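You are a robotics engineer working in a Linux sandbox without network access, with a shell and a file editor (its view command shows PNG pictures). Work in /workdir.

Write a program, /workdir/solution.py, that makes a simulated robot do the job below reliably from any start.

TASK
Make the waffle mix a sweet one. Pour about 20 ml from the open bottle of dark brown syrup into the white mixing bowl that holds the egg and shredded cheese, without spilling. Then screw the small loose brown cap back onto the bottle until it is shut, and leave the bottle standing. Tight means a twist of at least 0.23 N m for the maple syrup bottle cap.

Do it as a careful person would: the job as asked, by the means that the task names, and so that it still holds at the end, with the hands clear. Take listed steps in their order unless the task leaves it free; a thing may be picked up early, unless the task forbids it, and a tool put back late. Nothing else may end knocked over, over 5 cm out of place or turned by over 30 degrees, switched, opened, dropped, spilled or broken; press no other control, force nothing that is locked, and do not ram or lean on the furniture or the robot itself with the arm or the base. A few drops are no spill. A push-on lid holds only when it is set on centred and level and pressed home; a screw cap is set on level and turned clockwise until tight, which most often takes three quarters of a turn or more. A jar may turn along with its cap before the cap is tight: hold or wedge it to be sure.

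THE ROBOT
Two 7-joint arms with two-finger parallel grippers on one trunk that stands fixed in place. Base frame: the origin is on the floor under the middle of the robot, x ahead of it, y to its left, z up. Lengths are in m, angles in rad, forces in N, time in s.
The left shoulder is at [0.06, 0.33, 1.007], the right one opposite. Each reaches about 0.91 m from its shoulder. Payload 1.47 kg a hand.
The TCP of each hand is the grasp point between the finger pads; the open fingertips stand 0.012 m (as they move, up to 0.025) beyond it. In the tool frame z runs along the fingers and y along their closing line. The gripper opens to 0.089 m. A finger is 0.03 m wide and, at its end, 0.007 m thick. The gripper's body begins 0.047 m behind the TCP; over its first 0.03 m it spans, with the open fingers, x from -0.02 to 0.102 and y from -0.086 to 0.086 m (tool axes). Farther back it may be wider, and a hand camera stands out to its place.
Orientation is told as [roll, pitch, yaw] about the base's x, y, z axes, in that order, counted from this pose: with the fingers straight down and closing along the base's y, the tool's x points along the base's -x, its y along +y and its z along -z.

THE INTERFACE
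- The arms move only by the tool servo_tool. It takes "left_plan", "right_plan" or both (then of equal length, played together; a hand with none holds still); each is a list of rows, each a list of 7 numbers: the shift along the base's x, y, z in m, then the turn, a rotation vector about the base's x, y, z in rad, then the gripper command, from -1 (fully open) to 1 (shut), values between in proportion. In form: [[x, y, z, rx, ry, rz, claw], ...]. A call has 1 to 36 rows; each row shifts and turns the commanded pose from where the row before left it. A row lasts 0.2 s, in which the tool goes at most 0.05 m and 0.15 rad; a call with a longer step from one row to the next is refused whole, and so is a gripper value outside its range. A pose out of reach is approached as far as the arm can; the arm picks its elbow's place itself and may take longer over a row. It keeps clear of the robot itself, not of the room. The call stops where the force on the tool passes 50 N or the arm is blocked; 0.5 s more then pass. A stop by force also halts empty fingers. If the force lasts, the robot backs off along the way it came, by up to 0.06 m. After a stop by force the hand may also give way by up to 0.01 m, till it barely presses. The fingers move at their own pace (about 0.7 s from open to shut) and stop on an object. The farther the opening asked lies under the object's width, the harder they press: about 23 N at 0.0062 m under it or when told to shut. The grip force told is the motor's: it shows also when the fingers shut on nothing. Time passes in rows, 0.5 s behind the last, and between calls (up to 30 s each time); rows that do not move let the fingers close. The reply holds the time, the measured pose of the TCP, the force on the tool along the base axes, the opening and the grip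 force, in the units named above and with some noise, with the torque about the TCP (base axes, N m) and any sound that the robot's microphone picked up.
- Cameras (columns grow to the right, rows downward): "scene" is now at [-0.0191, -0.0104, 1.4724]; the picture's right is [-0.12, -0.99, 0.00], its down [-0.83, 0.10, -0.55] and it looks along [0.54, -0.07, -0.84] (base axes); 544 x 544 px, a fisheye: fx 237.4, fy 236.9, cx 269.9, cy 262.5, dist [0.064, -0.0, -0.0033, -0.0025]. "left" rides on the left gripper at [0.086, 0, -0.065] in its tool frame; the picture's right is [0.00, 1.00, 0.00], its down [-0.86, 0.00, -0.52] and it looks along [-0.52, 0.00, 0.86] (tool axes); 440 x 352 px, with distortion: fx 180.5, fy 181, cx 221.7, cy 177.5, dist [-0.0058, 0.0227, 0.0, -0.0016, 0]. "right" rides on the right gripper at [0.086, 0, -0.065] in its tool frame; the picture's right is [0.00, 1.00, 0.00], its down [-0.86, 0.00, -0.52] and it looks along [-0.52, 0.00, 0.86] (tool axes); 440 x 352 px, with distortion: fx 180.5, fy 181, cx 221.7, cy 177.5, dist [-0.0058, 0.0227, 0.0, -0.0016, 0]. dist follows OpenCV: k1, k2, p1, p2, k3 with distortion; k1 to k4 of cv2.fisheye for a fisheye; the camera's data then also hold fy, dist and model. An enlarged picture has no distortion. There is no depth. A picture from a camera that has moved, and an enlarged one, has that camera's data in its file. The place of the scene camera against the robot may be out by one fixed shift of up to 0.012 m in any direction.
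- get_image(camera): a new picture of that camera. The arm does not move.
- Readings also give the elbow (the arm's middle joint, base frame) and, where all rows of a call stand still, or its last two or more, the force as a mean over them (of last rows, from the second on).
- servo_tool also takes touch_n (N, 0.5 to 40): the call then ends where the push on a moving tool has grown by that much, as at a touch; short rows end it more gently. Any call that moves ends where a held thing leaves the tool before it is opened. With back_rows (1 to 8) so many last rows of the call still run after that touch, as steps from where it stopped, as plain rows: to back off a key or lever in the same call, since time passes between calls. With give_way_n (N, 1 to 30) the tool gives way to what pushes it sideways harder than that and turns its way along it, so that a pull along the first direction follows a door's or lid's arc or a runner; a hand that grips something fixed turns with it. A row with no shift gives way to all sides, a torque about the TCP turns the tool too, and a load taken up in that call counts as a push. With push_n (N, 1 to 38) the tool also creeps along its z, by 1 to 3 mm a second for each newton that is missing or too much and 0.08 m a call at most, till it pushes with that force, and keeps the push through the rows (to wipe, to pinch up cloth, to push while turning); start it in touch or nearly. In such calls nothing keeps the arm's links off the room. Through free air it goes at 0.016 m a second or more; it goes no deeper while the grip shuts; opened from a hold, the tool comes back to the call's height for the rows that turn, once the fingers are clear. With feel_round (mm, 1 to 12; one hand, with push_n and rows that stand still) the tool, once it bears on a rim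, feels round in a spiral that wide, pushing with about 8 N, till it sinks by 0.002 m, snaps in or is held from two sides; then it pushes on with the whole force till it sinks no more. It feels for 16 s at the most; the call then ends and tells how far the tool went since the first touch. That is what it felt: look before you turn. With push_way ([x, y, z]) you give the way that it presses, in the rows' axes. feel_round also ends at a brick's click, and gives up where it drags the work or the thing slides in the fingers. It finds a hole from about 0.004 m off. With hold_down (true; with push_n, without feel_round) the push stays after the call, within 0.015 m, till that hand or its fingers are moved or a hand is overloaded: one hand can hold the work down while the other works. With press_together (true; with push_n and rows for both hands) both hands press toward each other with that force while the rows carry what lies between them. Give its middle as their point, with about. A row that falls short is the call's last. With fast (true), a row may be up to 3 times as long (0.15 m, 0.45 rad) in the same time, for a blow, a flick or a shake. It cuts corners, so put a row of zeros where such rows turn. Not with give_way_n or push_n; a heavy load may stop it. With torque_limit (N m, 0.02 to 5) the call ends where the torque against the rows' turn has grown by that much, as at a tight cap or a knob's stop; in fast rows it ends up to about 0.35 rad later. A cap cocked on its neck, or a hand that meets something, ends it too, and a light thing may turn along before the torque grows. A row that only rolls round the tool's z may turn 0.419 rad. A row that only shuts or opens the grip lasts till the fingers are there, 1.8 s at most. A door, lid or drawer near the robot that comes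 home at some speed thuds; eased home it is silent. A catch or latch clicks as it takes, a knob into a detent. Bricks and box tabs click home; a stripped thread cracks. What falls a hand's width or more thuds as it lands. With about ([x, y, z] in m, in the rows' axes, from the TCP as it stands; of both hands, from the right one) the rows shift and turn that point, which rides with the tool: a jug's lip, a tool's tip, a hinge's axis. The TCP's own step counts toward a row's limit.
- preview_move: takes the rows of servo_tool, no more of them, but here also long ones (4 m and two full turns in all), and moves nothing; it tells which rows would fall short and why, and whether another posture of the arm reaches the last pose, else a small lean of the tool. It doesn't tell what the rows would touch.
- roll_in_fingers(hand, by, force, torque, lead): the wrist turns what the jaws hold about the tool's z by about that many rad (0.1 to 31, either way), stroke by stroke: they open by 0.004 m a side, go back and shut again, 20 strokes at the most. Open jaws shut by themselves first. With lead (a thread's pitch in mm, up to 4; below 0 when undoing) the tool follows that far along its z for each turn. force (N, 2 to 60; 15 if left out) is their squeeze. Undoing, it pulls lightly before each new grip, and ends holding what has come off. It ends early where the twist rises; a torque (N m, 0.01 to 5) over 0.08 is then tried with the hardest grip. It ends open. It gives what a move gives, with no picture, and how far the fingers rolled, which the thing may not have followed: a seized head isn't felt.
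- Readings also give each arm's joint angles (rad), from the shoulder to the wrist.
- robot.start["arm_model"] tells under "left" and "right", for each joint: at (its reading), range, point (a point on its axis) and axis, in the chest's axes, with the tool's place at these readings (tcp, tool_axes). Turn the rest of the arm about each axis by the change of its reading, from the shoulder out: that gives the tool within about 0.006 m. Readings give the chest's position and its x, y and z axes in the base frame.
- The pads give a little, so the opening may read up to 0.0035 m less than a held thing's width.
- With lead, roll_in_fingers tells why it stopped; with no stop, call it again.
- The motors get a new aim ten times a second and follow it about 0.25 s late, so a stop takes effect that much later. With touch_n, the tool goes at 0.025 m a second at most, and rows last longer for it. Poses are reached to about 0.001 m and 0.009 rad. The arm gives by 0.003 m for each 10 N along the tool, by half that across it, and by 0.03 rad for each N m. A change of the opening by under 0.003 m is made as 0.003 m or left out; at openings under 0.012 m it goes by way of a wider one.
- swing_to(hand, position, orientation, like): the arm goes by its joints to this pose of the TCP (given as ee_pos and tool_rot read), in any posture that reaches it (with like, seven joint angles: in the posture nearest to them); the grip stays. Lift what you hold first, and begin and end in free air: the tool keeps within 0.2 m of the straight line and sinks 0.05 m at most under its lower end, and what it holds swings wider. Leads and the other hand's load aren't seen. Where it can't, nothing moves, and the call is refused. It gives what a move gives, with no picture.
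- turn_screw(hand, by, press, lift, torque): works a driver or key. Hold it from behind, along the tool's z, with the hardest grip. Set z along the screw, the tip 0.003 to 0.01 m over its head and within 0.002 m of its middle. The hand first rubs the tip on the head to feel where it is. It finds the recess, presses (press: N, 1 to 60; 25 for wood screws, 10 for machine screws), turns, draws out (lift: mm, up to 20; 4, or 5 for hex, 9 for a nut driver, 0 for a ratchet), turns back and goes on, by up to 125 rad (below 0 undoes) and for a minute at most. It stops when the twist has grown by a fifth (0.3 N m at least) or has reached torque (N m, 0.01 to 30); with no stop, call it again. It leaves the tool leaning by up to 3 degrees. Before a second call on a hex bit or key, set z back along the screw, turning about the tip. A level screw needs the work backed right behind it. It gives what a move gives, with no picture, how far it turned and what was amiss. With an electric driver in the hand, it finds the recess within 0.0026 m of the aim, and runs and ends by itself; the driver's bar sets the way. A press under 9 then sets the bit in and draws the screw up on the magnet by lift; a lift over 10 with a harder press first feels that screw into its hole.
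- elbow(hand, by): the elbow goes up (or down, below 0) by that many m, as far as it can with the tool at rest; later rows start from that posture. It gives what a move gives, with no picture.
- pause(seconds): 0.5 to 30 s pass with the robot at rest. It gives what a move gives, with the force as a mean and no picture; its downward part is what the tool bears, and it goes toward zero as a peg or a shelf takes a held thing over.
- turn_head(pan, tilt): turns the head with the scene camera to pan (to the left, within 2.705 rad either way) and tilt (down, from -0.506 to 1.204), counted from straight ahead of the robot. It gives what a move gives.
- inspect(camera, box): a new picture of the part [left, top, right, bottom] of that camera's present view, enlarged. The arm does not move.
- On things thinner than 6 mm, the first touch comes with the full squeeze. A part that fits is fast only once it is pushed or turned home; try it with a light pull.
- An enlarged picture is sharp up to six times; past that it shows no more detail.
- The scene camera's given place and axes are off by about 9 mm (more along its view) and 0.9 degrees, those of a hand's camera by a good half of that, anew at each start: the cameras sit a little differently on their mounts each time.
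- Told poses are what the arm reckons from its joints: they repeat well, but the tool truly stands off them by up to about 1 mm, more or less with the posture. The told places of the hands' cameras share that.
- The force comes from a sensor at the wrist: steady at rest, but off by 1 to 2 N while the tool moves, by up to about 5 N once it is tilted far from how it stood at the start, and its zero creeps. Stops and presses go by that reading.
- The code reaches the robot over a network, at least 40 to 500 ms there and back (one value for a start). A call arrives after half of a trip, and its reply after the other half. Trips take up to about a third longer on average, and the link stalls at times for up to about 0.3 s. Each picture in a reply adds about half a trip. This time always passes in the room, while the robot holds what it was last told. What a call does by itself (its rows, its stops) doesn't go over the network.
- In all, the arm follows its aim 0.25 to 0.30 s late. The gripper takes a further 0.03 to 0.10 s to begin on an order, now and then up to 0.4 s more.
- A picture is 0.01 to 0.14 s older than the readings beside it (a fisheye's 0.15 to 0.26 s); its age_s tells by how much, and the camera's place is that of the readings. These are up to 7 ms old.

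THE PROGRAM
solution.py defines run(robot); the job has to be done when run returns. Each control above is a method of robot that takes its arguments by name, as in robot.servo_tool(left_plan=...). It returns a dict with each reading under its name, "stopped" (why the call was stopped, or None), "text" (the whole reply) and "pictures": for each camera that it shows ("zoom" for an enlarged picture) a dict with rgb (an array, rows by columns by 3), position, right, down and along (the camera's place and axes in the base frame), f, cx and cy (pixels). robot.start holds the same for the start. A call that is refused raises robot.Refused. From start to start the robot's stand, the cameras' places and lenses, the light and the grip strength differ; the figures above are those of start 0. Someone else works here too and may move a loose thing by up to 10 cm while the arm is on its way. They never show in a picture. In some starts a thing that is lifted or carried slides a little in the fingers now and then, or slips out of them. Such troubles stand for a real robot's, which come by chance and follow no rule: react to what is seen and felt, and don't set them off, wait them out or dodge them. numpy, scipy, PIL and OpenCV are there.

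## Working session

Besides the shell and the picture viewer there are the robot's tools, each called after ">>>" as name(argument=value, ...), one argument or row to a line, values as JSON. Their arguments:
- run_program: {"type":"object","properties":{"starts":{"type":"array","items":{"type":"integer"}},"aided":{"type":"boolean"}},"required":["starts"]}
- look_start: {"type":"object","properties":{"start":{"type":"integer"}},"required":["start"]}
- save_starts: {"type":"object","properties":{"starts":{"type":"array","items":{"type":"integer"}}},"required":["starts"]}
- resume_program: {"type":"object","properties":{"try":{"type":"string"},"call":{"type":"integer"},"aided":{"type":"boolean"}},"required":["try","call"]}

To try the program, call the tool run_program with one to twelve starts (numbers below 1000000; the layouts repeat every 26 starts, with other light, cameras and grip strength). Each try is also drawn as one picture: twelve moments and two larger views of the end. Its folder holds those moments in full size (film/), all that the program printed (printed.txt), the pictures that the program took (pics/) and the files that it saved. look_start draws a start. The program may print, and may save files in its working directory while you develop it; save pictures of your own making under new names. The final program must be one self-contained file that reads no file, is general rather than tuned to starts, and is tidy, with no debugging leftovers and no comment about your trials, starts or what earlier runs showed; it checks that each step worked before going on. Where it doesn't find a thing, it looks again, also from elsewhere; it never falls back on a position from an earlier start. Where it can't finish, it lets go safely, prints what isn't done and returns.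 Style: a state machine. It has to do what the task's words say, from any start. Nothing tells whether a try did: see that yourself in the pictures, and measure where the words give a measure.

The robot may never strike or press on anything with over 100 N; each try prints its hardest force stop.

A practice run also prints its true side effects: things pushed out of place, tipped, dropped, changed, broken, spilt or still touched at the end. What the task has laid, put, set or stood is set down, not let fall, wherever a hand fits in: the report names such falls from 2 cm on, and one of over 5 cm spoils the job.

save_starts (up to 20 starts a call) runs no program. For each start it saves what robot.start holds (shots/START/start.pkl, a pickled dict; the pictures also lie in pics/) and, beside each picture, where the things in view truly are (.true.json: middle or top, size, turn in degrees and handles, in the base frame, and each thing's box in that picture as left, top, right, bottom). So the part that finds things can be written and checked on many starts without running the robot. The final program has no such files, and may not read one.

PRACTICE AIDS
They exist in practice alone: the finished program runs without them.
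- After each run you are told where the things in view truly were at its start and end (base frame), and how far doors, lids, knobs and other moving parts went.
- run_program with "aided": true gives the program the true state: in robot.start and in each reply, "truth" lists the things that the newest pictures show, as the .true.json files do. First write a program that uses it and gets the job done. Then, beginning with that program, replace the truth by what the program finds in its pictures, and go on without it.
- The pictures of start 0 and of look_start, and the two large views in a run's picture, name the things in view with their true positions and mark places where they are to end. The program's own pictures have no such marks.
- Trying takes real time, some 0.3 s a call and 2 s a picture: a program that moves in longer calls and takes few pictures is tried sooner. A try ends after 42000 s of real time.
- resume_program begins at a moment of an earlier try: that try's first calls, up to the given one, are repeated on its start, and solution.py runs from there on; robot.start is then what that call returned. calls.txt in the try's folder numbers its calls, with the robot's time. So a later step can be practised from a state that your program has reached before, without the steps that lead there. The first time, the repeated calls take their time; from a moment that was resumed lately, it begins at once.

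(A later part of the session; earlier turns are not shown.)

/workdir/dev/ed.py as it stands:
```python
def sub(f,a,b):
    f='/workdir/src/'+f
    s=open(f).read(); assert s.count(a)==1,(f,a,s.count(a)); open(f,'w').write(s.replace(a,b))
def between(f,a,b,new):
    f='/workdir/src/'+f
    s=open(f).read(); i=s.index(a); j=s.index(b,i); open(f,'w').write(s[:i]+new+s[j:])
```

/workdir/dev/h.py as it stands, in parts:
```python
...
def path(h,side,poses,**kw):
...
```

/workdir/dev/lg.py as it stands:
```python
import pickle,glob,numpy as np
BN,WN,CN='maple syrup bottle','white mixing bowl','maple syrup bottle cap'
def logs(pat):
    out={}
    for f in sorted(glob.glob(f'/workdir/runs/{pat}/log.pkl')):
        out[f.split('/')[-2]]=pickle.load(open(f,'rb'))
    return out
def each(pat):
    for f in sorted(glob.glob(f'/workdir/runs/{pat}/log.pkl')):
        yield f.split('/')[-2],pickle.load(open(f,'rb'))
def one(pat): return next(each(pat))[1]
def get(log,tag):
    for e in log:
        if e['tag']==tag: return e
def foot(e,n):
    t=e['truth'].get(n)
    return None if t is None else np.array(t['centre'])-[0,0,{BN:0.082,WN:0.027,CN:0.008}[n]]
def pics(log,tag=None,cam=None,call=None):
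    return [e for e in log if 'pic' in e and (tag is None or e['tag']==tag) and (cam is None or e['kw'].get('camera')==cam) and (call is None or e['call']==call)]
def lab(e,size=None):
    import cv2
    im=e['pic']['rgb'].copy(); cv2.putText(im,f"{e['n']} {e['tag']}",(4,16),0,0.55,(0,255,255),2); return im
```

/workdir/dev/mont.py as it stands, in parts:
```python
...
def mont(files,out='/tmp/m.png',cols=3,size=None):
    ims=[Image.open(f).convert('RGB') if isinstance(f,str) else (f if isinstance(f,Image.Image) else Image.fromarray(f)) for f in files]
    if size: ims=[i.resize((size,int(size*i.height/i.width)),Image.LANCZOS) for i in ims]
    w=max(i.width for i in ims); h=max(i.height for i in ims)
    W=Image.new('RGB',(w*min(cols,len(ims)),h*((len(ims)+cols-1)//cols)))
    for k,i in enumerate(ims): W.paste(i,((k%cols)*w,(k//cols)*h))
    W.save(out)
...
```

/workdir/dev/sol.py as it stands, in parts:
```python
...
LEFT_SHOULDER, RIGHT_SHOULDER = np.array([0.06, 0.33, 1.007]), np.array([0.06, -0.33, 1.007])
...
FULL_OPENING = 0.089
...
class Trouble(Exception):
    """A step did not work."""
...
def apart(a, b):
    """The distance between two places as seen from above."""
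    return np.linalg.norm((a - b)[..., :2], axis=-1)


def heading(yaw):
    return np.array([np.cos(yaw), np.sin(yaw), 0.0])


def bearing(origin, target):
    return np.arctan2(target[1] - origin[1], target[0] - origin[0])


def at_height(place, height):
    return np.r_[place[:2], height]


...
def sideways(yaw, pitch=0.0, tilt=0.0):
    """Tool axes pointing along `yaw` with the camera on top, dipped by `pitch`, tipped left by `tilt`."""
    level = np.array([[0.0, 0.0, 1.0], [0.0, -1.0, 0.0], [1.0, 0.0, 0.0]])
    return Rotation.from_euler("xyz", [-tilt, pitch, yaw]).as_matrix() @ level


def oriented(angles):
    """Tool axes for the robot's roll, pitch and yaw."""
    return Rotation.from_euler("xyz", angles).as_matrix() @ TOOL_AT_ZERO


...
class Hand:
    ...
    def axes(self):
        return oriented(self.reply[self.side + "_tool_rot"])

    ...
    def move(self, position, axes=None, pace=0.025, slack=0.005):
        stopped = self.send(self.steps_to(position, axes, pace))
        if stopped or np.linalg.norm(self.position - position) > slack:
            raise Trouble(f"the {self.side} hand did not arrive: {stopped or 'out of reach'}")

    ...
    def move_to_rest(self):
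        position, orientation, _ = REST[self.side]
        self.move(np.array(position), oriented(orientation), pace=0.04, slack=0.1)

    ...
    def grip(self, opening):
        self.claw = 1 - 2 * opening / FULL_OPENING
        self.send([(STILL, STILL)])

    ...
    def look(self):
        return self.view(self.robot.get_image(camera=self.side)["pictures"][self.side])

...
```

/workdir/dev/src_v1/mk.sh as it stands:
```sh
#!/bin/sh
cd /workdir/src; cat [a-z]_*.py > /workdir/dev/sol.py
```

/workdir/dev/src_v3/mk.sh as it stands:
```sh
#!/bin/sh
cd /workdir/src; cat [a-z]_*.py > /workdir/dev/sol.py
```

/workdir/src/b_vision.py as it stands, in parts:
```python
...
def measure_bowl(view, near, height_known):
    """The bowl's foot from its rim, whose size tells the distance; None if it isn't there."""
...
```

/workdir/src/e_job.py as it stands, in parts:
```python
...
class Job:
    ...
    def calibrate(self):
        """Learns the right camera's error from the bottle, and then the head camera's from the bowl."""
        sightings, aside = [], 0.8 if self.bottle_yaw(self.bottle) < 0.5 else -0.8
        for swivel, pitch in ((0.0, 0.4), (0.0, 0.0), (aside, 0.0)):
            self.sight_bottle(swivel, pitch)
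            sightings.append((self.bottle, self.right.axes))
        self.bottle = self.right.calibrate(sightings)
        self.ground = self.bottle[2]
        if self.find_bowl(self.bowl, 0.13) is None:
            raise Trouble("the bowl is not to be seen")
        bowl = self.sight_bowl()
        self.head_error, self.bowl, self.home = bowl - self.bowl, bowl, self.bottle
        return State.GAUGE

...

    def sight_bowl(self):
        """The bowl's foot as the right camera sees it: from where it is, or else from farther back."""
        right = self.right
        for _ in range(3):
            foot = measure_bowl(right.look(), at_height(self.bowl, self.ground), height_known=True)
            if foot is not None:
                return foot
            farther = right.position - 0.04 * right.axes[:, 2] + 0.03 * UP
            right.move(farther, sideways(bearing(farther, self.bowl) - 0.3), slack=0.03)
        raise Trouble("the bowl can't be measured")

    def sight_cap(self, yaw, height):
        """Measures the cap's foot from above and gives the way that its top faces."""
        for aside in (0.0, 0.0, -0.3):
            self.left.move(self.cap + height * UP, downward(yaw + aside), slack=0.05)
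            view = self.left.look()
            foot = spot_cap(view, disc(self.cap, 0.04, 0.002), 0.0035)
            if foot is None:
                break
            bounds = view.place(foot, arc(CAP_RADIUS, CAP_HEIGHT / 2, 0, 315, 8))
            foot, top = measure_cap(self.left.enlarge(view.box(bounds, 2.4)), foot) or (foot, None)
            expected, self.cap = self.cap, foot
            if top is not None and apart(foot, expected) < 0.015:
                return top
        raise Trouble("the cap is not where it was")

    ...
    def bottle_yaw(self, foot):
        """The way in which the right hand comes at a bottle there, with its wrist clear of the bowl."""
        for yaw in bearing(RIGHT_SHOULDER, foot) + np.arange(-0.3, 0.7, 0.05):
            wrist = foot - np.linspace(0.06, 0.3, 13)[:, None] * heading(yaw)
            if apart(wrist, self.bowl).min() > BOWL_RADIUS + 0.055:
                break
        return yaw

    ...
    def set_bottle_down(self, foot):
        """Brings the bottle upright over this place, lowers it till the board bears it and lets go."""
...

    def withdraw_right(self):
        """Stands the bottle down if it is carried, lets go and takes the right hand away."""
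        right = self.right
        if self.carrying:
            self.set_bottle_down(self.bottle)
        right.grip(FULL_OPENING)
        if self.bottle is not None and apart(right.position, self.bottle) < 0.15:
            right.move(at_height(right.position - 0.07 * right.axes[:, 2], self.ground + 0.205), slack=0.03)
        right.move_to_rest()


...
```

>>> run_program(
  starts=[52,54,55],
  aided=true,
)

```text
start 52: the program ran to its end; ended at 540 s after 474 calls; force stops 0; side effects: none; picture: runs/035_start52/film.png
truly, at the start (base frame, m): maple syrup bottle middle [0.75, -0.08, 1.016], turned -90.0 degrees; white mixing bowl middle [0.715, 0.069, 0.961], turned -90.0 degrees; maple syrup bottle cap middle [0.68, 0.2, 0.942], turned -90.0 degrees; steel fork middle [0.652, -0.153, 0.942], turned 74.0 degrees
truly, at the end (base frame, m): maple syrup bottle middle [0.827, -0.08, 1.016], turned -91.0 degrees; white mixing bowl middle [0.717, 0.057, 0.961], turned -100.0 degrees; steel fork middle [0.652, -0.153, 0.942], turned 74.0 degrees; maple syrup bottle cap middle [0.827, -0.08, 1.094], turned -46.0 degrees; steel frying pan middle [0.761, -0.587, 0.965], turned -78.0 degrees; steel spoon middle [0.823, -0.149, 0.942], turned 12.0 degrees
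truly, parts that move: fourth counter drawer slides from 0 (shut) to 380 (open) mm: 0 at the start, 0 to 0 on the way, 0 at the end; waffle maker lid turns from 0 (shut) to 114 (open) degrees: 114 at the start, 114 to 114 on the way, 114 at the end; waffle maker switch slides from 0 (shut) to 12 (open) mm: 0 at the start, 0 to 0 on the way, 0 at the end; third counter drawer slides from 0 (shut) to 380 (open) mm: 0 at the start, 0 to 0 on the way, 0 at the end
case 1
CALIBRATE: the right hand did not arrive: out of reach
FETCH_CAP: the cap is not where it was
Poured 20.7 ml.
12 x CALIBRATE: the right hand did not arrive: out

start 54: the program ran to its end; ended at 426 s after 364 calls; force stops 0; side effects: none; picture: runs/035_start54/film.png
truly, at the start (base frame, m): maple syrup bottle middle [0.75, -0.13, 1.016], turned -90.0 degrees; white mixing bowl middle [0.715, 0.019, 0.961], turned -90.0 degrees; steel fork middle [0.652, -0.203, 0.942], turned 74.0 degrees
truly, at the end (base frame, m): maple syrup bottle middle [0.819, -0.089, 1.016], turned -57.0 degrees; white mixing bowl middle [0.715, 0.019, 0.961], turned -90.0 degrees; steel fork middle [0.653, -0.203, 0.942], turned 74.0 degrees; maple syrup bottle cap middle [0.68, 0.15, 0.942], turned -90.0 degrees; steel spoon middle [0.824, -0.198, 0.942], turned 12.0 degrees; wooden chopping board middle [0.771, -0.066, 0.924], turned -90.0 degrees; steel frying pan middle [0.761, -0.637, 0.965], turned -78.0 degrees
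truly, parts that move: fourth counter drawer slides from 0 (shut) to 380 (open) mm: 0 at the start, 0 to 0 on the way, 0 at the end; waffle maker lid turns from 0 (shut) to 114 (open) degrees: 114 at the start, 114 to 114 on the way, 114 at the end; waffle maker switch slides from 0 (shut) to 12 (open) mm: 0 at the start, 0 to 0 on the way, 0 at the end
case 2
CALIBRATE: the bottle is not where it was
CALIBRATE: the right hand did not arrive: out of reach
Poured 0.0 ml.
Not done: the bowl is not known to have got 20 ml.
Not done: the cap is not screwed on.
12 x CALIBRATE: the right hand did not arrive: out

start 55: the program ran to its end; ended at 334 s after 196 calls; force stops 0; side effects: none; picture: runs/035_start55/film.png
truly, at the start (base frame, m): maple syrup bottle middle [0.75, -0.08, 1.016], turned -90.0 degrees; white mixing bowl middle [0.715, 0.069, 0.961], turned -90.0 degrees; maple syrup bottle cap middle [0.68, 0.2, 0.942], turned -90.0 degrees
truly, at the end (base frame, m): maple syrup bottle middle [0.723, -0.114, 1.016], turned -102.0 degrees; white mixing bowl middle [0.715, 0.069, 0.961], turned -90.0 degrees; maple syrup bottle cap middle [0.723, -0.114, 1.094], turned -3.0 degrees; steel fork middle [0.652, -0.153, 0.942], turned 74.0 degrees; steel frying pan middle [0.761, -0.587, 0.965], turned -78.0 degrees; steel spoon middle [0.823, -0.149, 0.942], turned 12.0 degrees
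truly, parts that move: fourth counter drawer slides from 0 (shut) to 380 (open) mm: 0 at the start, 0 to 0 on the way, 0 at the end; waffle maker lid turns from 0 (shut) to 114 (open) degrees: 114 at the start, 114 to 114 on the way, 114 at the end; waffle maker switch slides from 0 (shut) to 12 (open) mm: 0 at the start, 0 to 0 on the way, 0 at the end; third counter drawer slides from 0 (shut) to 380 (open) mm: 0 at the start, 0 to 0 on the way, 0 at the end
case 0
FETCH_CAP: the cap is not where it was
FETCH_CAP: the left hand did not arrive: out of reach
Poured 20.5 ml.
```

```bash
cd /workdir/dev && cat > t27.py <<'E'
from lg import *; import sys
import sol; from sol import *
np.set_printoptions(precision=0,suppress=True,linewidth=220)
log=one(sys.argv[1]); a,b=int(sys.argv[2]),int(sys.argv[3])
for e in log:
    if a<=e['n']<=b:
        r=e['read']
        if 'right_ee_pos' in r:
            ax=oriented(r['right_tool_rot']); z=ax[:,2]
            print(e['n'],e['tag'],e['call'],np.array(r['right_ee_pos'])*1000,'yaw %.2f pitch %.2f'%(np.arctan2(z[1],z[0]),-np.arcsin(z[2])),np.round(r['right_joint angles'],2).tolist(),(r.get('stopped') or '')[:60],[l[:150] for l in r['text'].split('\n') if 'short' in l or 'reach' in l])
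        else: print(e['n'],e['tag'],e['call'],e['kw'].get('camera'),foot(e,BN)*1000,foot(e,WN)*1000)
E
head -20 ../runs/035_start52/dev.txt; python3 t27.py 035_start52 36 90; head -24 ../runs/035_start54/dev.txt;
```

```text
case 1
-- clear_view 0 0.0
-- survey 2 11.3
-- calibrate 5 12.6
cal R [ 2.9 -2.3 -3.3] bottle err [-0.7 -0.7 -0. ] bowl err [ 1.3 -0.4 -0. ]
== bottle moved
-- calibrate 36 49.8
CALIBRATE: the right hand did not arrive: out of reach
-- recover 52 63.9
-- survey 57 71.4
-- calibrate 60 72.5
CALIBRATE: the right hand did not arrive: out of reach
-- recover 76 87.2
-- survey 81 94.5
-- calibrate 84 95.6
CALIBRATE: the right hand did not arrive: out of reach
-- recover 100 110.4
-- survey 105 117.5
-- calibrate 108 118.6
CALIBRATE: the right hand did not arrive: out of reach
36 calibrate inspect scene [825. -80. 934.] [715.  69. 934.]
37 calibrate servo_tool [ 578.  -90. 1142.] yaw 0.04 pitch 0.20 [-1.14, 0.8, 2.03, 2.31, -2.17, 1.18, 1.75]  []
38 calibrate get_image right [825. -80. 934.] [715.  69. 934.]
39 calibrate inspect right [825. -80. 934.] [715.  69. 934.]
40 calibrate servo_tool [ 730.  -86. 1048.] yaw 0.01 pitch 0.40 [-0.65, 0.92, 1.46, 1.82, -2.18, 0.99, 1.6]  []
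41 calibrate get_image right [825. -80. 934.] [715.  69. 934.]
42 calibrate inspect right [825. -80. 934.] [715.  69. 934.]
43 calibrate servo_tool [ 767.  -84. 1066.] yaw 0.01 pitch -0.00 [-0.56, 0.97, 1.33, 1.79, -2.76, 1.08, 1.94]  []
44 calibrate get_image right [825. -80. 934.] [715.  69. 934.]
45 calibrate inspect right [825. -80. 934.] [715.  69. 934.]
46 calibrate servo_tool [ 787. -127. 1066.] yaw 0.81 pitch 0.00 [-0.58, 1.4, 1.46, 1.06, -2.92, -0.34, 1.55]  []
47 calibrate get_image right [825. -80. 934.] [715.  69. 934.]
48 calibrate inspect right [825. -80. 934.] [715.  69. 934.]
49 calibrate get_image scene [825. -80. 934.] [715.  69. 934.]
50 calibrate inspect scene [825. -80. 934.] [715.  69. 934.]
51 calibrate get_image right [825. -80. 934.] [715.  69. 934.]
52 calibrate servo_tool [ 780. -134. 1073.] yaw 0.97 pitch -0.00 [-0.26, 1.39, 1.17, 0.44, -2.7, -0.83, 1.57]  ['right hand out of reach, approached as far as the arm can: row 3 (row 3: the arm is stretched; short by 0.007 m and 0.105 rad)']
53 recover servo_tool [ 780. -135. 1073.] yaw 0.97 pitch -0.00 [-0.27, 1.39, 1.17, 0.45, -2.7, -0.83, 1.57]  []
54 recover servo_tool [ 780. -135. 1073.] yaw 0.97 pitch -0.00 [-0.27, 1.39, 1.17, 0.45, -2.7, -0.83, 1.57]  []
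55 recover servo_tool [ 780. -135. 1073.] yaw 0.97 pitch -0.00 [-0.27, 1.39, 1.17, 0.45, -2.7, -0.83, 1.57]  []
56 recover servo_tool [ 740. -193. 1139.] yaw 0.97 pitch -0.00 [-0.62, 1.16, 1.19, 0.93, -2.55, -0.75, 1.52]  []
57 recover servo_tool [ 500. -300. 1170.] yaw -0.20 pitch -0.01 [-1.83, 1.27, 2.34, 2.78, -2.35, 1.25, 1.61]  []
58 survey turn_head [ 500. -300. 1170.] yaw -0.20 pitch -0.01 [-1.83, 1.27, 2.34, 2.78, -2.35, 1.25, 1.61]  []
59 survey get_image scene [825. -80. 934.] [715.  69. 934.]
60 survey inspect scene [825. -80. 934.] [715.  69. 934.]
61 calibrate servo_tool [ 651.  -82. 1150.] yaw 0.01 pitch 0.20 [-0.91, 0.8, 1.79, 2.06, -2.23, 1.13, 1.69]  []
62 calibrate get_image right [825. -80. 934.] [715.  69. 934.]
63 calibrate inspect right [825. -80. 934.] [715.  69. 934.]
64 calibrate servo_tool [ 727.  -83. 1051.] yaw 0.01 pitch 0.40 [-0.66, 0.96, 1.5, 1.83, -2.2, 1.03, 1.58]  []
65 calibrate get_image right [825. -80. 934.] [715.  69. 934.]
66 calibrate inspect right [825. -80. 934.] [715.  69. 934.]
67 calibrate servo_tool [ 765.  -83. 1070.] yaw 0.01 pitch 0.00 [-0.57, 0.99, 1.35, 1.8, -2.76, 1.08, 1.92]  []
68 calibrate get_image right [825. -80. 934.] [715.  69. 934.]
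69 calibrate inspect right [825. -80. 934.] [715.  69. 934.]
70 calibrate servo_tool [ 784. -125. 1068.] yaw 0.82 pitch 0.00 [-0.58, 1.4, 1.48, 1.06, -2.96, -0.35, 1.59]  []
71 calibrate get_image right [825. -80. 934.] [715.  69. 934.]
72 calibrate inspect right [825. -80. 934.] [715.  69. 934.]
73 calibrate get_image scene [825. -80. 934.] [715.  69. 934.]
74 calibrate inspect scene [825. -80. 934.] [715.  69. 934.]
75 calibrate get_image right [825. -80. 934.] [715.  69. 934.]
76 calibrate servo_tool [ 777. -132. 1076.] yaw 0.98 pitch 0.00 [-0.25, 1.39, 1.17, 0.41, -2.72, -0.85, 1.59]  ['right hand out of reach, approached as far as the arm can: row 3 (row 3: the arm is stretched; short by 0.007 m and 0.087 rad)']
77 recover servo_tool [ 777. -132. 1076.] yaw 0.98 pitch 0.00 [-0.25, 1.39, 1.17, 0.42, -2.72, -0.85, 1.59]  []
78 recover servo_tool [ 777. -132. 1076.] yaw 0.98 pitch 0.00 [-0.25, 1.39, 1.17, 0.42, -2.72, -0.85, 1.59]  []
79 recover servo_tool [ 777. -132. 1076.] yaw 0.98 pitch 0.00 [-0.25, 1.39, 1.17, 0.42, -2.72, -0.85, 1.59]  []
80 recover servo_tool [ 738. -191. 1139.] yaw 0.98 pitch 0.00 [-0.61, 1.16, 1.19, 0.93, -2.56, -0.76, 1.53]  []
81 recover servo_tool [ 500. -300. 1170.] yaw -0.20 pitch -0.00 [-1.85, 1.25, 2.35, 2.78, -2.33, 1.23, 1.62]  []
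82 survey turn_head [ 500. -300. 1170.] yaw -0.20 pitch -0.00 [-1.85, 1.25, 2.35, 2.77, -2.33, 1.23, 1.62]  []
83 survey get_image scene [825. -80. 934.] [715.  69. 934.]
84 survey inspect scene [825. -80. 934.] [715.  69. 934.]
85 calibrate servo_tool [ 651.  -80. 1152.] yaw 0.01 pitch 0.20 [-0.9, 0.78, 1.79, 2.05, -2.22, 1.12, 1.7]  []
86 calibrate get_image right [825. -80. 934.] [715.  69. 934.]
87 calibrate inspect right [825. -80. 934.] [715.  69. 934.]
88 calibrate servo_tool [ 727.  -84. 1051.] yaw 0.02 pitch 0.41 [-0.66, 0.93, 1.49, 1.82, -2.18, 1.01, 1.58]  []
89 calibrate get_image right [825. -80. 934.] [715.  69. 934.]
90 calibrate inspect right [825. -80. 934.] [715.  69. 934.]
case 2
-- clear_view 0 0.0
-- survey 2 11.4
-- calibrate 5 12.8
cal R [-4.7 -2.9  2.3] bottle err [0.4 0.4 1.9] bowl err [2.2 2.6 1.9]
== bottle moved
-- calibrate 38 59.3
CALIBRATE: the bottle is not where it was
-- recover 52 75.7
-- survey 57 85.4
-- calibrate 60 86.7
CALIBRATE: the right hand did not arrive: out of reach
-- recover 76 105.2
-- survey 81 113.6
-- calibrate 84 114.8
CALIBRATE: the right hand did not arrive: out of reach
-- recover 103 135.9
-- survey 108 143.6
-- calibrate 111 144.8
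CALIBRATE: the right hand did not arrive: out of reach
-- recover 127 161.9
-- survey 132 169.5
-- calibrate 135 170.7
CALIBRATE: the right hand did not arrive: out of reach
```

```bash
cd /workdir/dev && python3 t27.py 035_start54 36 104 | cut -c1-230; tail -40 ../runs/035_start52/dev.txt | cut -c1-150; python3 - <<'E'
from lg import *
log=one('035_start52'); last=None
for e in log:
    w=foot(e,WN)
    if w is not None and (last is None or np.linalg.norm(w-last)>0.001): print(e['n'],e['tag'],e['call'],w); last=w
E
```

```text
36 calibrate servo_tool [ 501. -300. 1171.] yaw -0.20 pitch 0.00 [-1.55, 1.61, 2.24, 2.82, -2.49, 1.53, 1.33]  []
37 calibrate get_image scene [819. -89. 934.] [715.  19. 934.]
38 calibrate inspect scene [819. -89. 934.] [715.  19. 934.]
39 calibrate servo_tool [ 577. -128. 1143.] yaw -0.02 pitch 0.20 [-0.96, 1.33, 2.06, 2.42, -2.42, 1.59, 1.45]  []
40 calibrate get_image right [819. -89. 934.] [715.  19. 934.]
41 calibrate inspect right [819. -89. 934.] [715.  19. 934.]
42 calibrate servo_tool [ 729. -126. 1060.] yaw 0.35 pitch 0.40 [-0.86, 1.54, 1.82, 1.9, -2.3, 0.93, 0.9]  []
43 calibrate get_image right [819. -89. 934.] [715.  19. 934.]
44 calibrate inspect right [819. -89. 934.] [715.  19. 934.]
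45 calibrate servo_tool [ 764. -113. 1077.] yaw 0.35 pitch -0.00 [-0.77, 1.75, 1.81, 1.78, -2.92, 0.66, 1.13]  []
46 calibrate get_image right [819. -89. 934.] [715.  19. 934.]
47 calibrate inspect right [819. -89. 934.] [715.  19. 934.]
48 calibrate servo_tool [ 798. -148. 1076.] yaw 1.21 pitch -0.00 [-0.62, 1.82, 2.01, 1.26, -0.76, 0.75, -1.08]  []
49 calibrate get_image right [819. -89. 934.] [715.  19. 934.]
50 calibrate inspect right [819. -89. 934.] [715.  19. 934.]
51 calibrate servo_tool [ 806. -141. 1120.] yaw 1.26 pitch -0.00 [-0.52, 1.7, 2.05, 1.08, -0.68, 0.86, -1.1]  []
52 calibrate get_image right [819. -89. 934.] [715.  19. 934.]
53 recover servo_tool [ 806. -141. 1121.] yaw 1.25 pitch -0.00 [-0.52, 1.7, 2.05, 1.08, -0.68, 0.85, -1.1]  []
54 recover servo_tool [ 806. -141. 1121.] yaw 1.26 pitch -0.00 [-0.52, 1.7, 2.05, 1.08, -0.68, 0.85, -1.1]  []
55 recover servo_tool [ 806. -141. 1121.] yaw 1.26 pitch -0.00 [-0.52, 1.7, 2.05, 1.08, -0.68, 0.85, -1.1]  []
56 recover servo_tool [ 785. -206. 1141.] yaw 1.26 pitch -0.00 [-0.67, 1.71, 2.09, 1.18, -0.68, 0.93, -1.05]  []
57 recover servo_tool [ 500. -300. 1168.] yaw -0.19 pitch 0.00 [-2.15, 0.4, 2.73, 2.72, 0.9, -1.14, -0.7]  []
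58 survey turn_head [ 500. -299. 1169.] yaw -0.19 pitch 0.00 [-2.14, 0.4, 2.73, 2.72, 0.9, -1.14, -0.7]  []
59 survey get_image scene [819. -89. 934.] [715.  19. 934.]
60 survey inspect scene [819. -89. 934.] [715.  19. 934.]
61 calibrate servo_tool [ 739. -123. 1144.] yaw 0.17 pitch 0.21 [-2.3, -0.35, 2.6, 1.93, 0.28, -0.44, -0.04]  []
62 calibrate get_image right [819. -89. 934.] [715.  19. 934.]
63 calibrate inspect right [819. -89. 934.] [715.  19. 934.]
64 calibrate servo_tool [ 730. -128. 1055.] yaw 0.40 pitch 0.39 [-2.86, -0.36, 2.97, 1.94, -0.71, -0.43, 0.62]  []
65 calibrate get_image right [819. -89. 934.] [715.  19. 934.]
66 calibrate inspect right [819. -89. 934.] [715.  19. 934.]
67 calibrate servo_tool [ 766. -115. 1076.] yaw 0.41 pitch -0.00 [-2.52, -0.72, 2.56, 1.78, -0.29, -0.94, 0.55]  []
68 calibrate get_image right [819. -89. 934.] [715.  19. 934.]
69 calibrate inspect right [819. -89. 934.] [715.  19. 934.]
70 calibrate servo_tool [ 787. -136. 1076.] yaw 0.93 pitch 0.00 [-3.04, -1.23, 2.52, 0.65, -0.9, -1.2, 1.36]  ['right hand out of reach, approached as far as the arm can: row 6 (row 6: joint 1 at its end (1 is at the shoulder); sh
71 calibrate get_image right [819. -89. 934.] [715.  19. 934.]
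72 calibrate inspect right [819. -89. 934.] [715.  19. 934.]
73 calibrate get_image scene [819. -89. 934.] [715.  19. 934.]
74 calibrate inspect scene [819. -89. 934.] [715.  19. 934.]
75 calibrate get_image right [819. -89. 934.] [715.  19. 934.]
76 calibrate servo_tool [ 785. -137. 1077.] yaw 0.95 pitch 0.00 [-3.08, -1.3, 2.42, 0.48, -0.84, -1.2, 1.46]  ['right hand out of reach, approached as far as the arm can: row 1 (row 1: joint 1 at its end (1 is at the shoulder); sh
77 recover servo_tool [ 785. -137. 1077.] yaw 0.95 pitch 0.00 [-3.07, -1.31, 2.42, 0.48, -0.84, -1.2, 1.46]  []
78 recover servo_tool [ 785. -137. 1077.] yaw 0.95 pitch 0.00 [-3.07, -1.31, 2.42, 0.48, -0.84, -1.2, 1.46]  []
79 recover servo_tool [ 785. -137. 1077.] yaw 0.95 pitch 0.00 [-3.07, -1.31, 2.42, 0.48, -0.84, -1.2, 1.46]  []
80 recover servo_tool [ 744. -194. 1139.] yaw 0.95 pitch 0.00 [-2.92, -1.07, 2.16, 0.96, -0.74, -1.48, 1.44]  []
81 recover servo_tool [ 499. -300. 1170.] yaw -0.20 pitch -0.00 [-1.09, -1.13, 0.82, 2.84, -0.54, -0.7, 1.21]  []
82 survey turn_head [ 500. -299. 1170.] yaw -0.20 pitch 0.00 [-1.09, -1.13, 0.82, 2.84, -0.54, -0.7, 1.21]  []
83 survey get_image scene [819. -89. 934.] [715.  19. 934.]
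84 survey inspect scene [819. -89. 934.] [715.  19. 934.]
85 calibrate servo_tool [ 738. -123. 1142.] yaw 0.17 pitch 0.20 [-1.88, -0.7, 1.74, 1.86, -0.66, -0.54, 1.26]  []
86 calibrate get_image right [819. -89. 934.] [715.  19. 934.]
87 calibrate inspect right [819. -89. 934.] [715.  19. 934.]
88 calibrate servo_tool [ 763. -186. 1142.] yaw 0.57 pitch 0.20 [-2.59, -0.77, 2.09, 1.41, -1.01, -1.06, 1.41]  []
89 calibrate get_image right [819. -89. 934.] [715.  19. 934.]
90 calibrate inspect right [819. -89. 934.] [715.  19. 934.]
91 calibrate servo_tool [ 733. -132. 1052.] yaw 0.46 pitch 0.40 [-2.26, -0.73, 1.99, 1.72, -1.05, -0.85, 1.39]  []
92 calibrate get_image right [819. -89. 934.] [715.  19. 934.]
93 calibrate inspect right [819. -89. 934.] [715.  19. 934.]
94 calibrate servo_tool [ 766. -112. 1070.] yaw 0.41 pitch 0.01 [-2.22, -0.99, 2.02, 1.74, -0.27, -1.03, 1.03]  []
95 calibrate get_image right [819. -89. 934.] [715.  19. 934.]
96 calibrate inspect right [819. -89. 934.] [715.  19. 934.]
97 calibrate servo_tool [ 786. -134. 1071.] yaw 0.95 pitch 0.00 [-3.02, -1.33, 2.22, 0.54, -0.65, -1.24, 1.47]  ['right hand out of reach, approached as far as the arm can: row 7 (row 7: joint 1 at its end (1 is at the shoulder); 
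98 calibrate get_image right [819. -89. 934.] [715.  19. 934.]
99 calibrate inspect right [819. -89. 934.] [715.  19. 934.]
100 calibrate get_image scene [819. -89. 934.] [715.  19. 934.]
101 calibrate inspect scene [819. -89. 934.] [715.  19. 934.]
102 calibrate get_image right [819. -89. 934.] [715.  19. 934.]
103 calibrate servo_tool [ 784. -134. 1072.] yaw 0.96 pitch 0.00 [-3.04, -1.34, 2.23, 0.49, -0.66, -1.24, 1.48]  ['right hand out of reach, approached as far as the arm can: row 1 (row 1: joint 1 at its end (1 is at the shoulder);
104 recover servo_tool [ 784. -134. 1072.] yaw 0.96 pitch 0.00 [-3.04, -1.34, 2.23, 0.49, -0.66, -1.24, 1.48]  []
-- recover 292 291.9
-- survey 297 299.0
-- calibrate 300 300.1
CALIBRATE: the right hand did not arrive: out of reach
-- recover 316 314.3
-- survey 321 321.6
-- calibrate 324 322.7
cal R [ 2.9 -2.4 -3.1] bottle err [-0.2 -0.8 -0.6] bowl err [10.3 12.6 -0.6]
-- gauge 339 334.4
gauge level 85.1 poured 0.0 [-0.2 -0.8 -0.6]
-- pour 342 338.1
-- gauge 357 364.6
gauge level 75.7 poured 20.7 [-0.8 -0.  -0.3]
-- find_cap 360 366.1
-- fetch_cap 366 371.3
CHOOSE_STAND 0 cal L [ 0.2 -4.6 -0. ] cap in tool [-0.9  0.3 25.6]
== cap moved [ 627.1  119.8 1020.1]
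-- fetch_cap 382 392.2
FETCH_CAP: the cap is not where it was
-- recover 384 394.6
-- survey 391 406.3
-- return_bottle 394 407.4
-- find_cap 400 412.9
-- fetch_cap 406 419.7
CHOOSE_STAND 0 cal L [ 0.1 -3.8  0. ] cap in tool [-1.9  0.5 25.8]
-- choose_stand 418 434.2
stand [-80.6 163.3  -0.3]
-- hold_bottle 423 438.9
-- bring_bottle 426 439.7
-- hold_bottle 436 458.0
hold err [ 0.4 -1.1 -0.3]
-- seat_cap 442 463.6
seat feels 1 [array([-5.9, -3. , -0.5]), array([-0.3, -0.8, -0.7]), array([ -1.2,   2.9, -10.5])] cap-bottle [  0.   0. 154.] 0
-- tighten 450 478.2
rolled [(4.416, 3, 'ue asked for'), (0.017, 2, 'ue asked for')] cap-bottle [  0.   0. 151.]
-- return_bottle 458 515.9
-- return_bottle 465 529.7
-- finish 468 531.2
Poured 20.7 ml.
The cap is tight and the bottle stands in its place.
1 clear_view swing_to [0.715 0.069 0.934]
379 fetch_cap servo_tool [0.718 0.063 0.934]
380 fetch_cap servo_tool [0.718 0.062 0.934]
381 fetch_cap servo_tool [0.723 0.061 0.934]
407 fetch_cap servo_tool [0.724 0.063 0.934]
410 fetch_cap servo_tool [0.717 0.057 0.934]
```

```bash
cd /workdir/dev && cat > /tmp/e.py <<'E'
import sys; sys.path.insert(0,'/workdir/dev')
from ed import *
sub('e_job.py','0.8 if self.bottle_yaw(self.bottle) < 0.5 else -0.8','0.8 if self.bottle_yaw(self.bottle) < 0.2 else -0.8')
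between('e_job.py','    def sight_bowl(self):','    def sight_cap(','''    def sight_bowl(self):
        """The bowl's foot as the right camera sees it from above the bottle's height."""
        self.back_off_right()
        for aside in (0.0, -0.3, 0.2):
            yaw = bearing(RIGHT_SHOULDER, self.bowl) + aside
            self.right.move(at_height(self.bowl - 0.15 * heading(yaw), self.ground + 0.22), sideways(yaw, 0.3))
            foot = measure_bowl(self.right.look(), at_height(self.bowl, self.ground), height_known=True)
            if foot is not None:
                return foot
        raise Trouble("the bowl can't be measured")

''')
sub('e_job.py','''    def withdraw_right(self):
        """Stands the bottle down if it is carried, lets go and takes the right hand away."""
        right = self.right
        if self.carrying:
            self.set_bottle_down(self.bottle)
        right.grip(FULL_OPENING)
        if self.bottle is not None and apart(right.position, self.bottle) < 0.15:
            right.move(at_height(right.position - 0.07 * right.axes[:, 2], self.ground + 0.205), slack=0.03)
        right.move_to_rest()
''','''    def back_off_right(self):
        """Draws the open right hand back from the bottle and above it."""
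        right = self.right
        if self.bottle is not None and apart(right.position, self.bottle) < 0.15:
            right.move(at_height(right.position - 0.07 * right.axes[:, 2], self.ground + 0.205), slack=0.03)

    def withdraw_right(self):
        """Stands the bottle down if it is carried, lets go and takes the right hand away."""
        if self.carrying:
            self.set_bottle_down(self.bottle)
        self.right.grip(FULL_OPENING)
        self.back_off_right()
        self.right.move_to_rest()
''')
E
python3 /tmp/e.py && sh ../src/mk.sh && rm -rf case_* && echo ok
```

```text
ok
```

>>> run_program(
  starts=[52,54,55],
  aided=true,
)

```text
start 52: the program ran to its end; ended at 353 s after 321 calls; force stops 0; side effects: none; picture: runs/036_start52/film.png
truly, at the start (base frame, m): maple syrup bottle middle [0.75, -0.08, 1.016], turned -90.0 degrees; white mixing bowl middle [0.715, 0.069, 0.961], turned -90.0 degrees; maple syrup bottle cap middle [0.68, 0.2, 0.942], turned -90.0 degrees; steel fork middle [0.652, -0.153, 0.942], turned 74.0 degrees
truly, at the end (base frame, m): maple syrup bottle middle [0.818, -0.041, 1.016], turned -71.0 degrees; white mixing bowl middle [0.715, 0.07, 0.961], turned -90.0 degrees; steel fork middle [0.651, -0.152, 0.942], turned 74.0 degrees; maple syrup bottle cap middle [0.68, 0.201, 0.942], turned -90.0 degrees; steel frying pan middle [0.761, -0.587, 0.965], turned -78.0 degrees; steel spoon middle [0.823, -0.148, 0.942], turned 12.0 degrees
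truly, parts that move: fourth counter drawer slides from 0 (shut) to 380 (open) mm: 0 at the start, 0 to 0 on the way, 0 at the end; waffle maker lid turns from 0 (shut) to 114 (open) degrees: 114 at the start, 114 to 114 on the way, 114 at the end; waffle maker switch slides from 0 (shut) to 12 (open) mm: 0 at the start, 0 to 0 on the way, 0 at the end
case 2
CALIBRATE: the right hand did not arrive: out of reach
CALIBRATE: the bowl is not to be seen
Poured 0.0 ml.
Not done: the bowl is not known to have got 20 ml.
Not done: the cap is not screwed on.
12 x CALIBRATE: the bowl is not to be seen

start 54: the program ran to its end; ended at 271 s after 171 calls; force stops 0; side effects: none; picture: runs/036_start54/film.png
truly, at the start (base frame, m): maple syrup bottle middle [0.75, -0.13, 1.016], turned -90.0 degrees; white mixing bowl middle [0.715, 0.019, 0.961], turned -90.0 degrees; steel fork middle [0.652, -0.203, 0.942], turned 74.0 degrees
truly, at the end (base frame, m): maple syrup bottle middle [0.726, -0.167, 1.016], turned -93.0 degrees; white mixing bowl middle [0.715, 0.019, 0.961], turned -90.0 degrees; maple syrup bottle cap middle [0.726, -0.167, 1.094], turned -23.0 degrees; steel fork middle [0.652, -0.203, 0.942], turned 74.0 degrees; steel spoon middle [0.823, -0.199, 0.942], turned 12.0 degrees; wooden chopping board middle [0.771, -0.066, 0.924], turned -90.0 degrees; steel frying pan middle [0.761, -0.637, 0.965], turned -78.0 degrees
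truly, parts that move: fourth counter drawer slides from 0 (shut) to 380 (open) mm: 0 at the start, 0 to 0 on the way, 0 at the end; waffle maker lid turns from 0 (shut) to 114 (open) degrees: 114 at the start, 114 to 114 on the way, 114 at the end; waffle maker switch slides from 0 (shut) to 12 (open) mm: 0 at the start, 0 to 0 on the way, 0 at the end; third counter drawer slides from 0 (shut) to 380 (open) mm: 0 at the start, 0 to 0 on the way, 0 at the end
case 0
FETCH_CAP: the left hand did not arrive: out of reach
Poured 19.9 ml.

start 55: the program ran to its end; ended at 364 s after 217 calls; force stops 0; side effects: none; picture: runs/036_start55/film.png
truly, at the start (base frame, m): maple syrup bottle middle [0.75, -0.08, 1.016], turned -90.0 degrees; white mixing bowl middle [0.715, 0.069, 0.961], turned -90.0 degrees; maple syrup bottle cap middle [0.68, 0.2, 0.942], turned -90.0 degrees
truly, at the end (base frame, m): maple syrup bottle middle [0.824, -0.077, 1.016], turned -93.0 degrees; white mixing bowl middle [0.723, 0.057, 0.961], turned -82.0 degrees; steel fork middle [0.652, -0.153, 0.942], turned 74.0 degrees; maple syrup bottle cap middle [0.824, -0.077, 1.094], turned -47.0 degrees; steel frying pan middle [0.761, -0.587, 0.965], turned -78.0 degrees; steel spoon middle [0.823, -0.149, 0.942], turned 12.0 degrees
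truly, parts that move: fourth counter drawer slides from 0 (shut) to 380 (open) mm: 0 at the start, 0 to 0 on the way, 0 at the end; waffle maker lid turns from 0 (shut) to 114 (open) degrees: 114 at the start, 114 to 114 on the way, 114 at the end; waffle maker switch slides from 0 (shut) to 12 (open) mm: 0 at the start, 0 to 0 on the way, 0 at the end; third counter drawer slides from 0 (shut) to 380 (open) mm: 0 at the start, 0 to 0 on the way, 0 at the end
case 1
CALIBRATE: the bowl is not to be seen
FETCH_CAP: the cap is not where it was
Poured 20.4 ml.
```

```bash
cd /workdir/dev && head -14 ../runs/036_start52/dev.txt; head -14 ../runs/036_start55/dev.txt; python3 t27.py 036_start52 38 80 | cut -c1-200 | grep -v -e inspect -e 'image right'; python3 - <<'E'
from lg import *; from mont import mont
ims=[]
for nm in ('036_start52','036_start55'):
    log=one(nm); ims+=[lab(e) for e in pics(log,'calibrate','scene') if e['n']>38][:4]
mont(ims,cols=4,size=440)
E
```

```text
case 2
-- clear_view 0 0.0
-- survey 2 11.3
-- calibrate 5 12.6
cal R [ 2.8 -1.5 -2.9] bottle err [-0.  -1.2 -0.3] bowl err [ 2.9  0.4 -0.3]
== bottle moved
-- calibrate 43 62.0
CALIBRATE: the right hand did not arrive: out of reach
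-- recover 56 76.0
-- survey 61 84.4
-- calibrate 64 85.5
CALIBRATE: the bowl is not to be seen
-- recover 77 97.4
-- survey 82 105.8
case 1
-- clear_view 0 0.0
-- survey 2 11.5
-- calibrate 5 13.0
cal R [-2.7 -1.2  6. ] bottle err [-0.1  1.2  0.1] bowl err [1.1 4.1 0.1]
== bottle moved
-- calibrate 41 67.5
CALIBRATE: the bowl is not to be seen
-- recover 54 81.8
-- survey 59 91.9
-- calibrate 62 93.3
cal R [-3.8 -1.   5.5] bottle err [ 0.3  1.  -1.1] bowl err [ 0.8  2.7 -1.1]
-- gauge 79 117.7
gauge level 77.8 poured 0.0 [ 0.1  0.8 -0.7]
38 calibrate servo_tool [ 805.  -45. 1062.] yaw 0.67 pitch -0.11 [-0.43, 1.74, 1.79, 1.16, -2.8, 0.03, 0.94]  []
39 calibrate servo_tool [ 805.  -45. 1062.] yaw 0.67 pitch -0.11 [-0.43, 1.74, 1.79, 1.16, -2.8, 0.03, 0.94]  []
40 calibrate servo_tool [ 750.  -87. 1134.] yaw 0.67 pitch -0.11 [-0.71, 1.58, 1.75, 1.53, -2.7, 0.16, 1.04]  []
41 calibrate servo_tool [ 501. -300. 1171.] yaw -0.19 pitch 0.00 [-1.51, 1.65, 2.23, 2.82, -2.52, 1.56, 1.3]  []
42 calibrate get_image scene [818. -41. 934.] [715.  70. 934.]
44 calibrate servo_tool [ 576.  -91. 1142.] yaw 0.04 pitch 0.20 [-0.85, 1.37, 2.04, 2.38, -2.46, 1.61, 1.42]  []
47 calibrate servo_tool [ 725.  -69. 1047.] yaw 0.26 pitch 0.40 [-0.7, 1.53, 1.81, 1.88, -2.44, 1.1, 1.09]  []
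50 calibrate servo_tool [ 764.  -62. 1067.] yaw 0.31 pitch -0.00 [-0.65, 1.68, 1.75, 1.75, -3.02, 0.79, 1.29]  []
53 calibrate servo_tool [ 788.  -90. 1065.] yaw 0.95 pitch -0.00 [-0.18, 1.34, 0.86, 0.5, -2.29, -0.77, 1.41]  ['right hand out of reach, approached as far as the arm can: row 8 (row 8: the arm is str
56 calibrate servo_tool [ 788.  -90. 1065.] yaw 0.95 pitch 0.00 [-0.18, 1.34, 0.86, 0.5, -2.29, -0.77, 1.41]  ['right hand out of reach, approached as far as the arm can: row 1 (row 1: the arm is stre
57 recover servo_tool [ 788.  -90. 1065.] yaw 0.95 pitch 0.00 [-0.18, 1.34, 0.86, 0.5, -2.29, -0.77, 1.41]  []
58 recover servo_tool [ 788.  -90. 1065.] yaw 0.95 pitch 0.00 [-0.18, 1.34, 0.86, 0.5, -2.29, -0.77, 1.41]  []
59 recover servo_tool [ 788.  -89. 1065.] yaw 0.95 pitch 0.00 [-0.18, 1.34, 0.86, 0.5, -2.29, -0.77, 1.41]  []
60 recover servo_tool [ 747. -147. 1138.] yaw 0.95 pitch -0.00 [-0.55, 1.1, 1.07, 1.01, -2.32, -0.67, 1.37]  []
61 recover servo_tool [ 500. -299. 1171.] yaw -0.20 pitch -0.00 [-1.73, 1.37, 2.31, 2.79, -2.37, 1.35, 1.53]  []
62 survey turn_head [ 500. -299. 1171.] yaw -0.20 pitch 0.00 [-1.73, 1.37, 2.31, 2.79, -2.37, 1.35, 1.53]  []
63 survey get_image scene [818. -41. 934.] [715.  70. 934.]
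65 calibrate servo_tool [ 654.  -97. 1151.] yaw 0.31 pitch 0.20 [-1.0, 1.18, 1.87, 2.1, -2.35, 0.89, 1.34]  []
68 calibrate servo_tool [ 726.  -69. 1048.] yaw 0.26 pitch 0.40 [-0.74, 1.22, 1.62, 1.84, -2.3, 0.89, 1.28]  []
71 calibrate servo_tool [ 763.  -62. 1066.] yaw 0.31 pitch -0.00 [-0.68, 1.4, 1.59, 1.74, -2.98, 0.76, 1.58]  []
74 calibrate servo_tool [ 768.  -15. 1066.] yaw -0.49 pitch -0.00 [0.06, 1.18, 1.24, 1.28, -2.64, 1.71, 1.75]  []
77 calibrate get_image scene [818. -41. 934.] [715.  70. 934.]
78 recover servo_tool [ 768.  -14. 1066.] yaw -0.49 pitch -0.00 [0.06, 1.18, 1.24, 1.28, -2.64, 1.71, 1.75]  []
79 recover servo_tool [ 768.  -14. 1066.] yaw -0.49 pitch -0.00 [0.06, 1.18, 1.24, 1.28, -2.64, 1.71, 1.75]  []
80 recover servo_tool [ 768.  -14. 1066.] yaw -0.49 pitch -0.00 [0.06, 1.18, 1.24, 1.28, -2.64, 1.71, 1.75]  []
```

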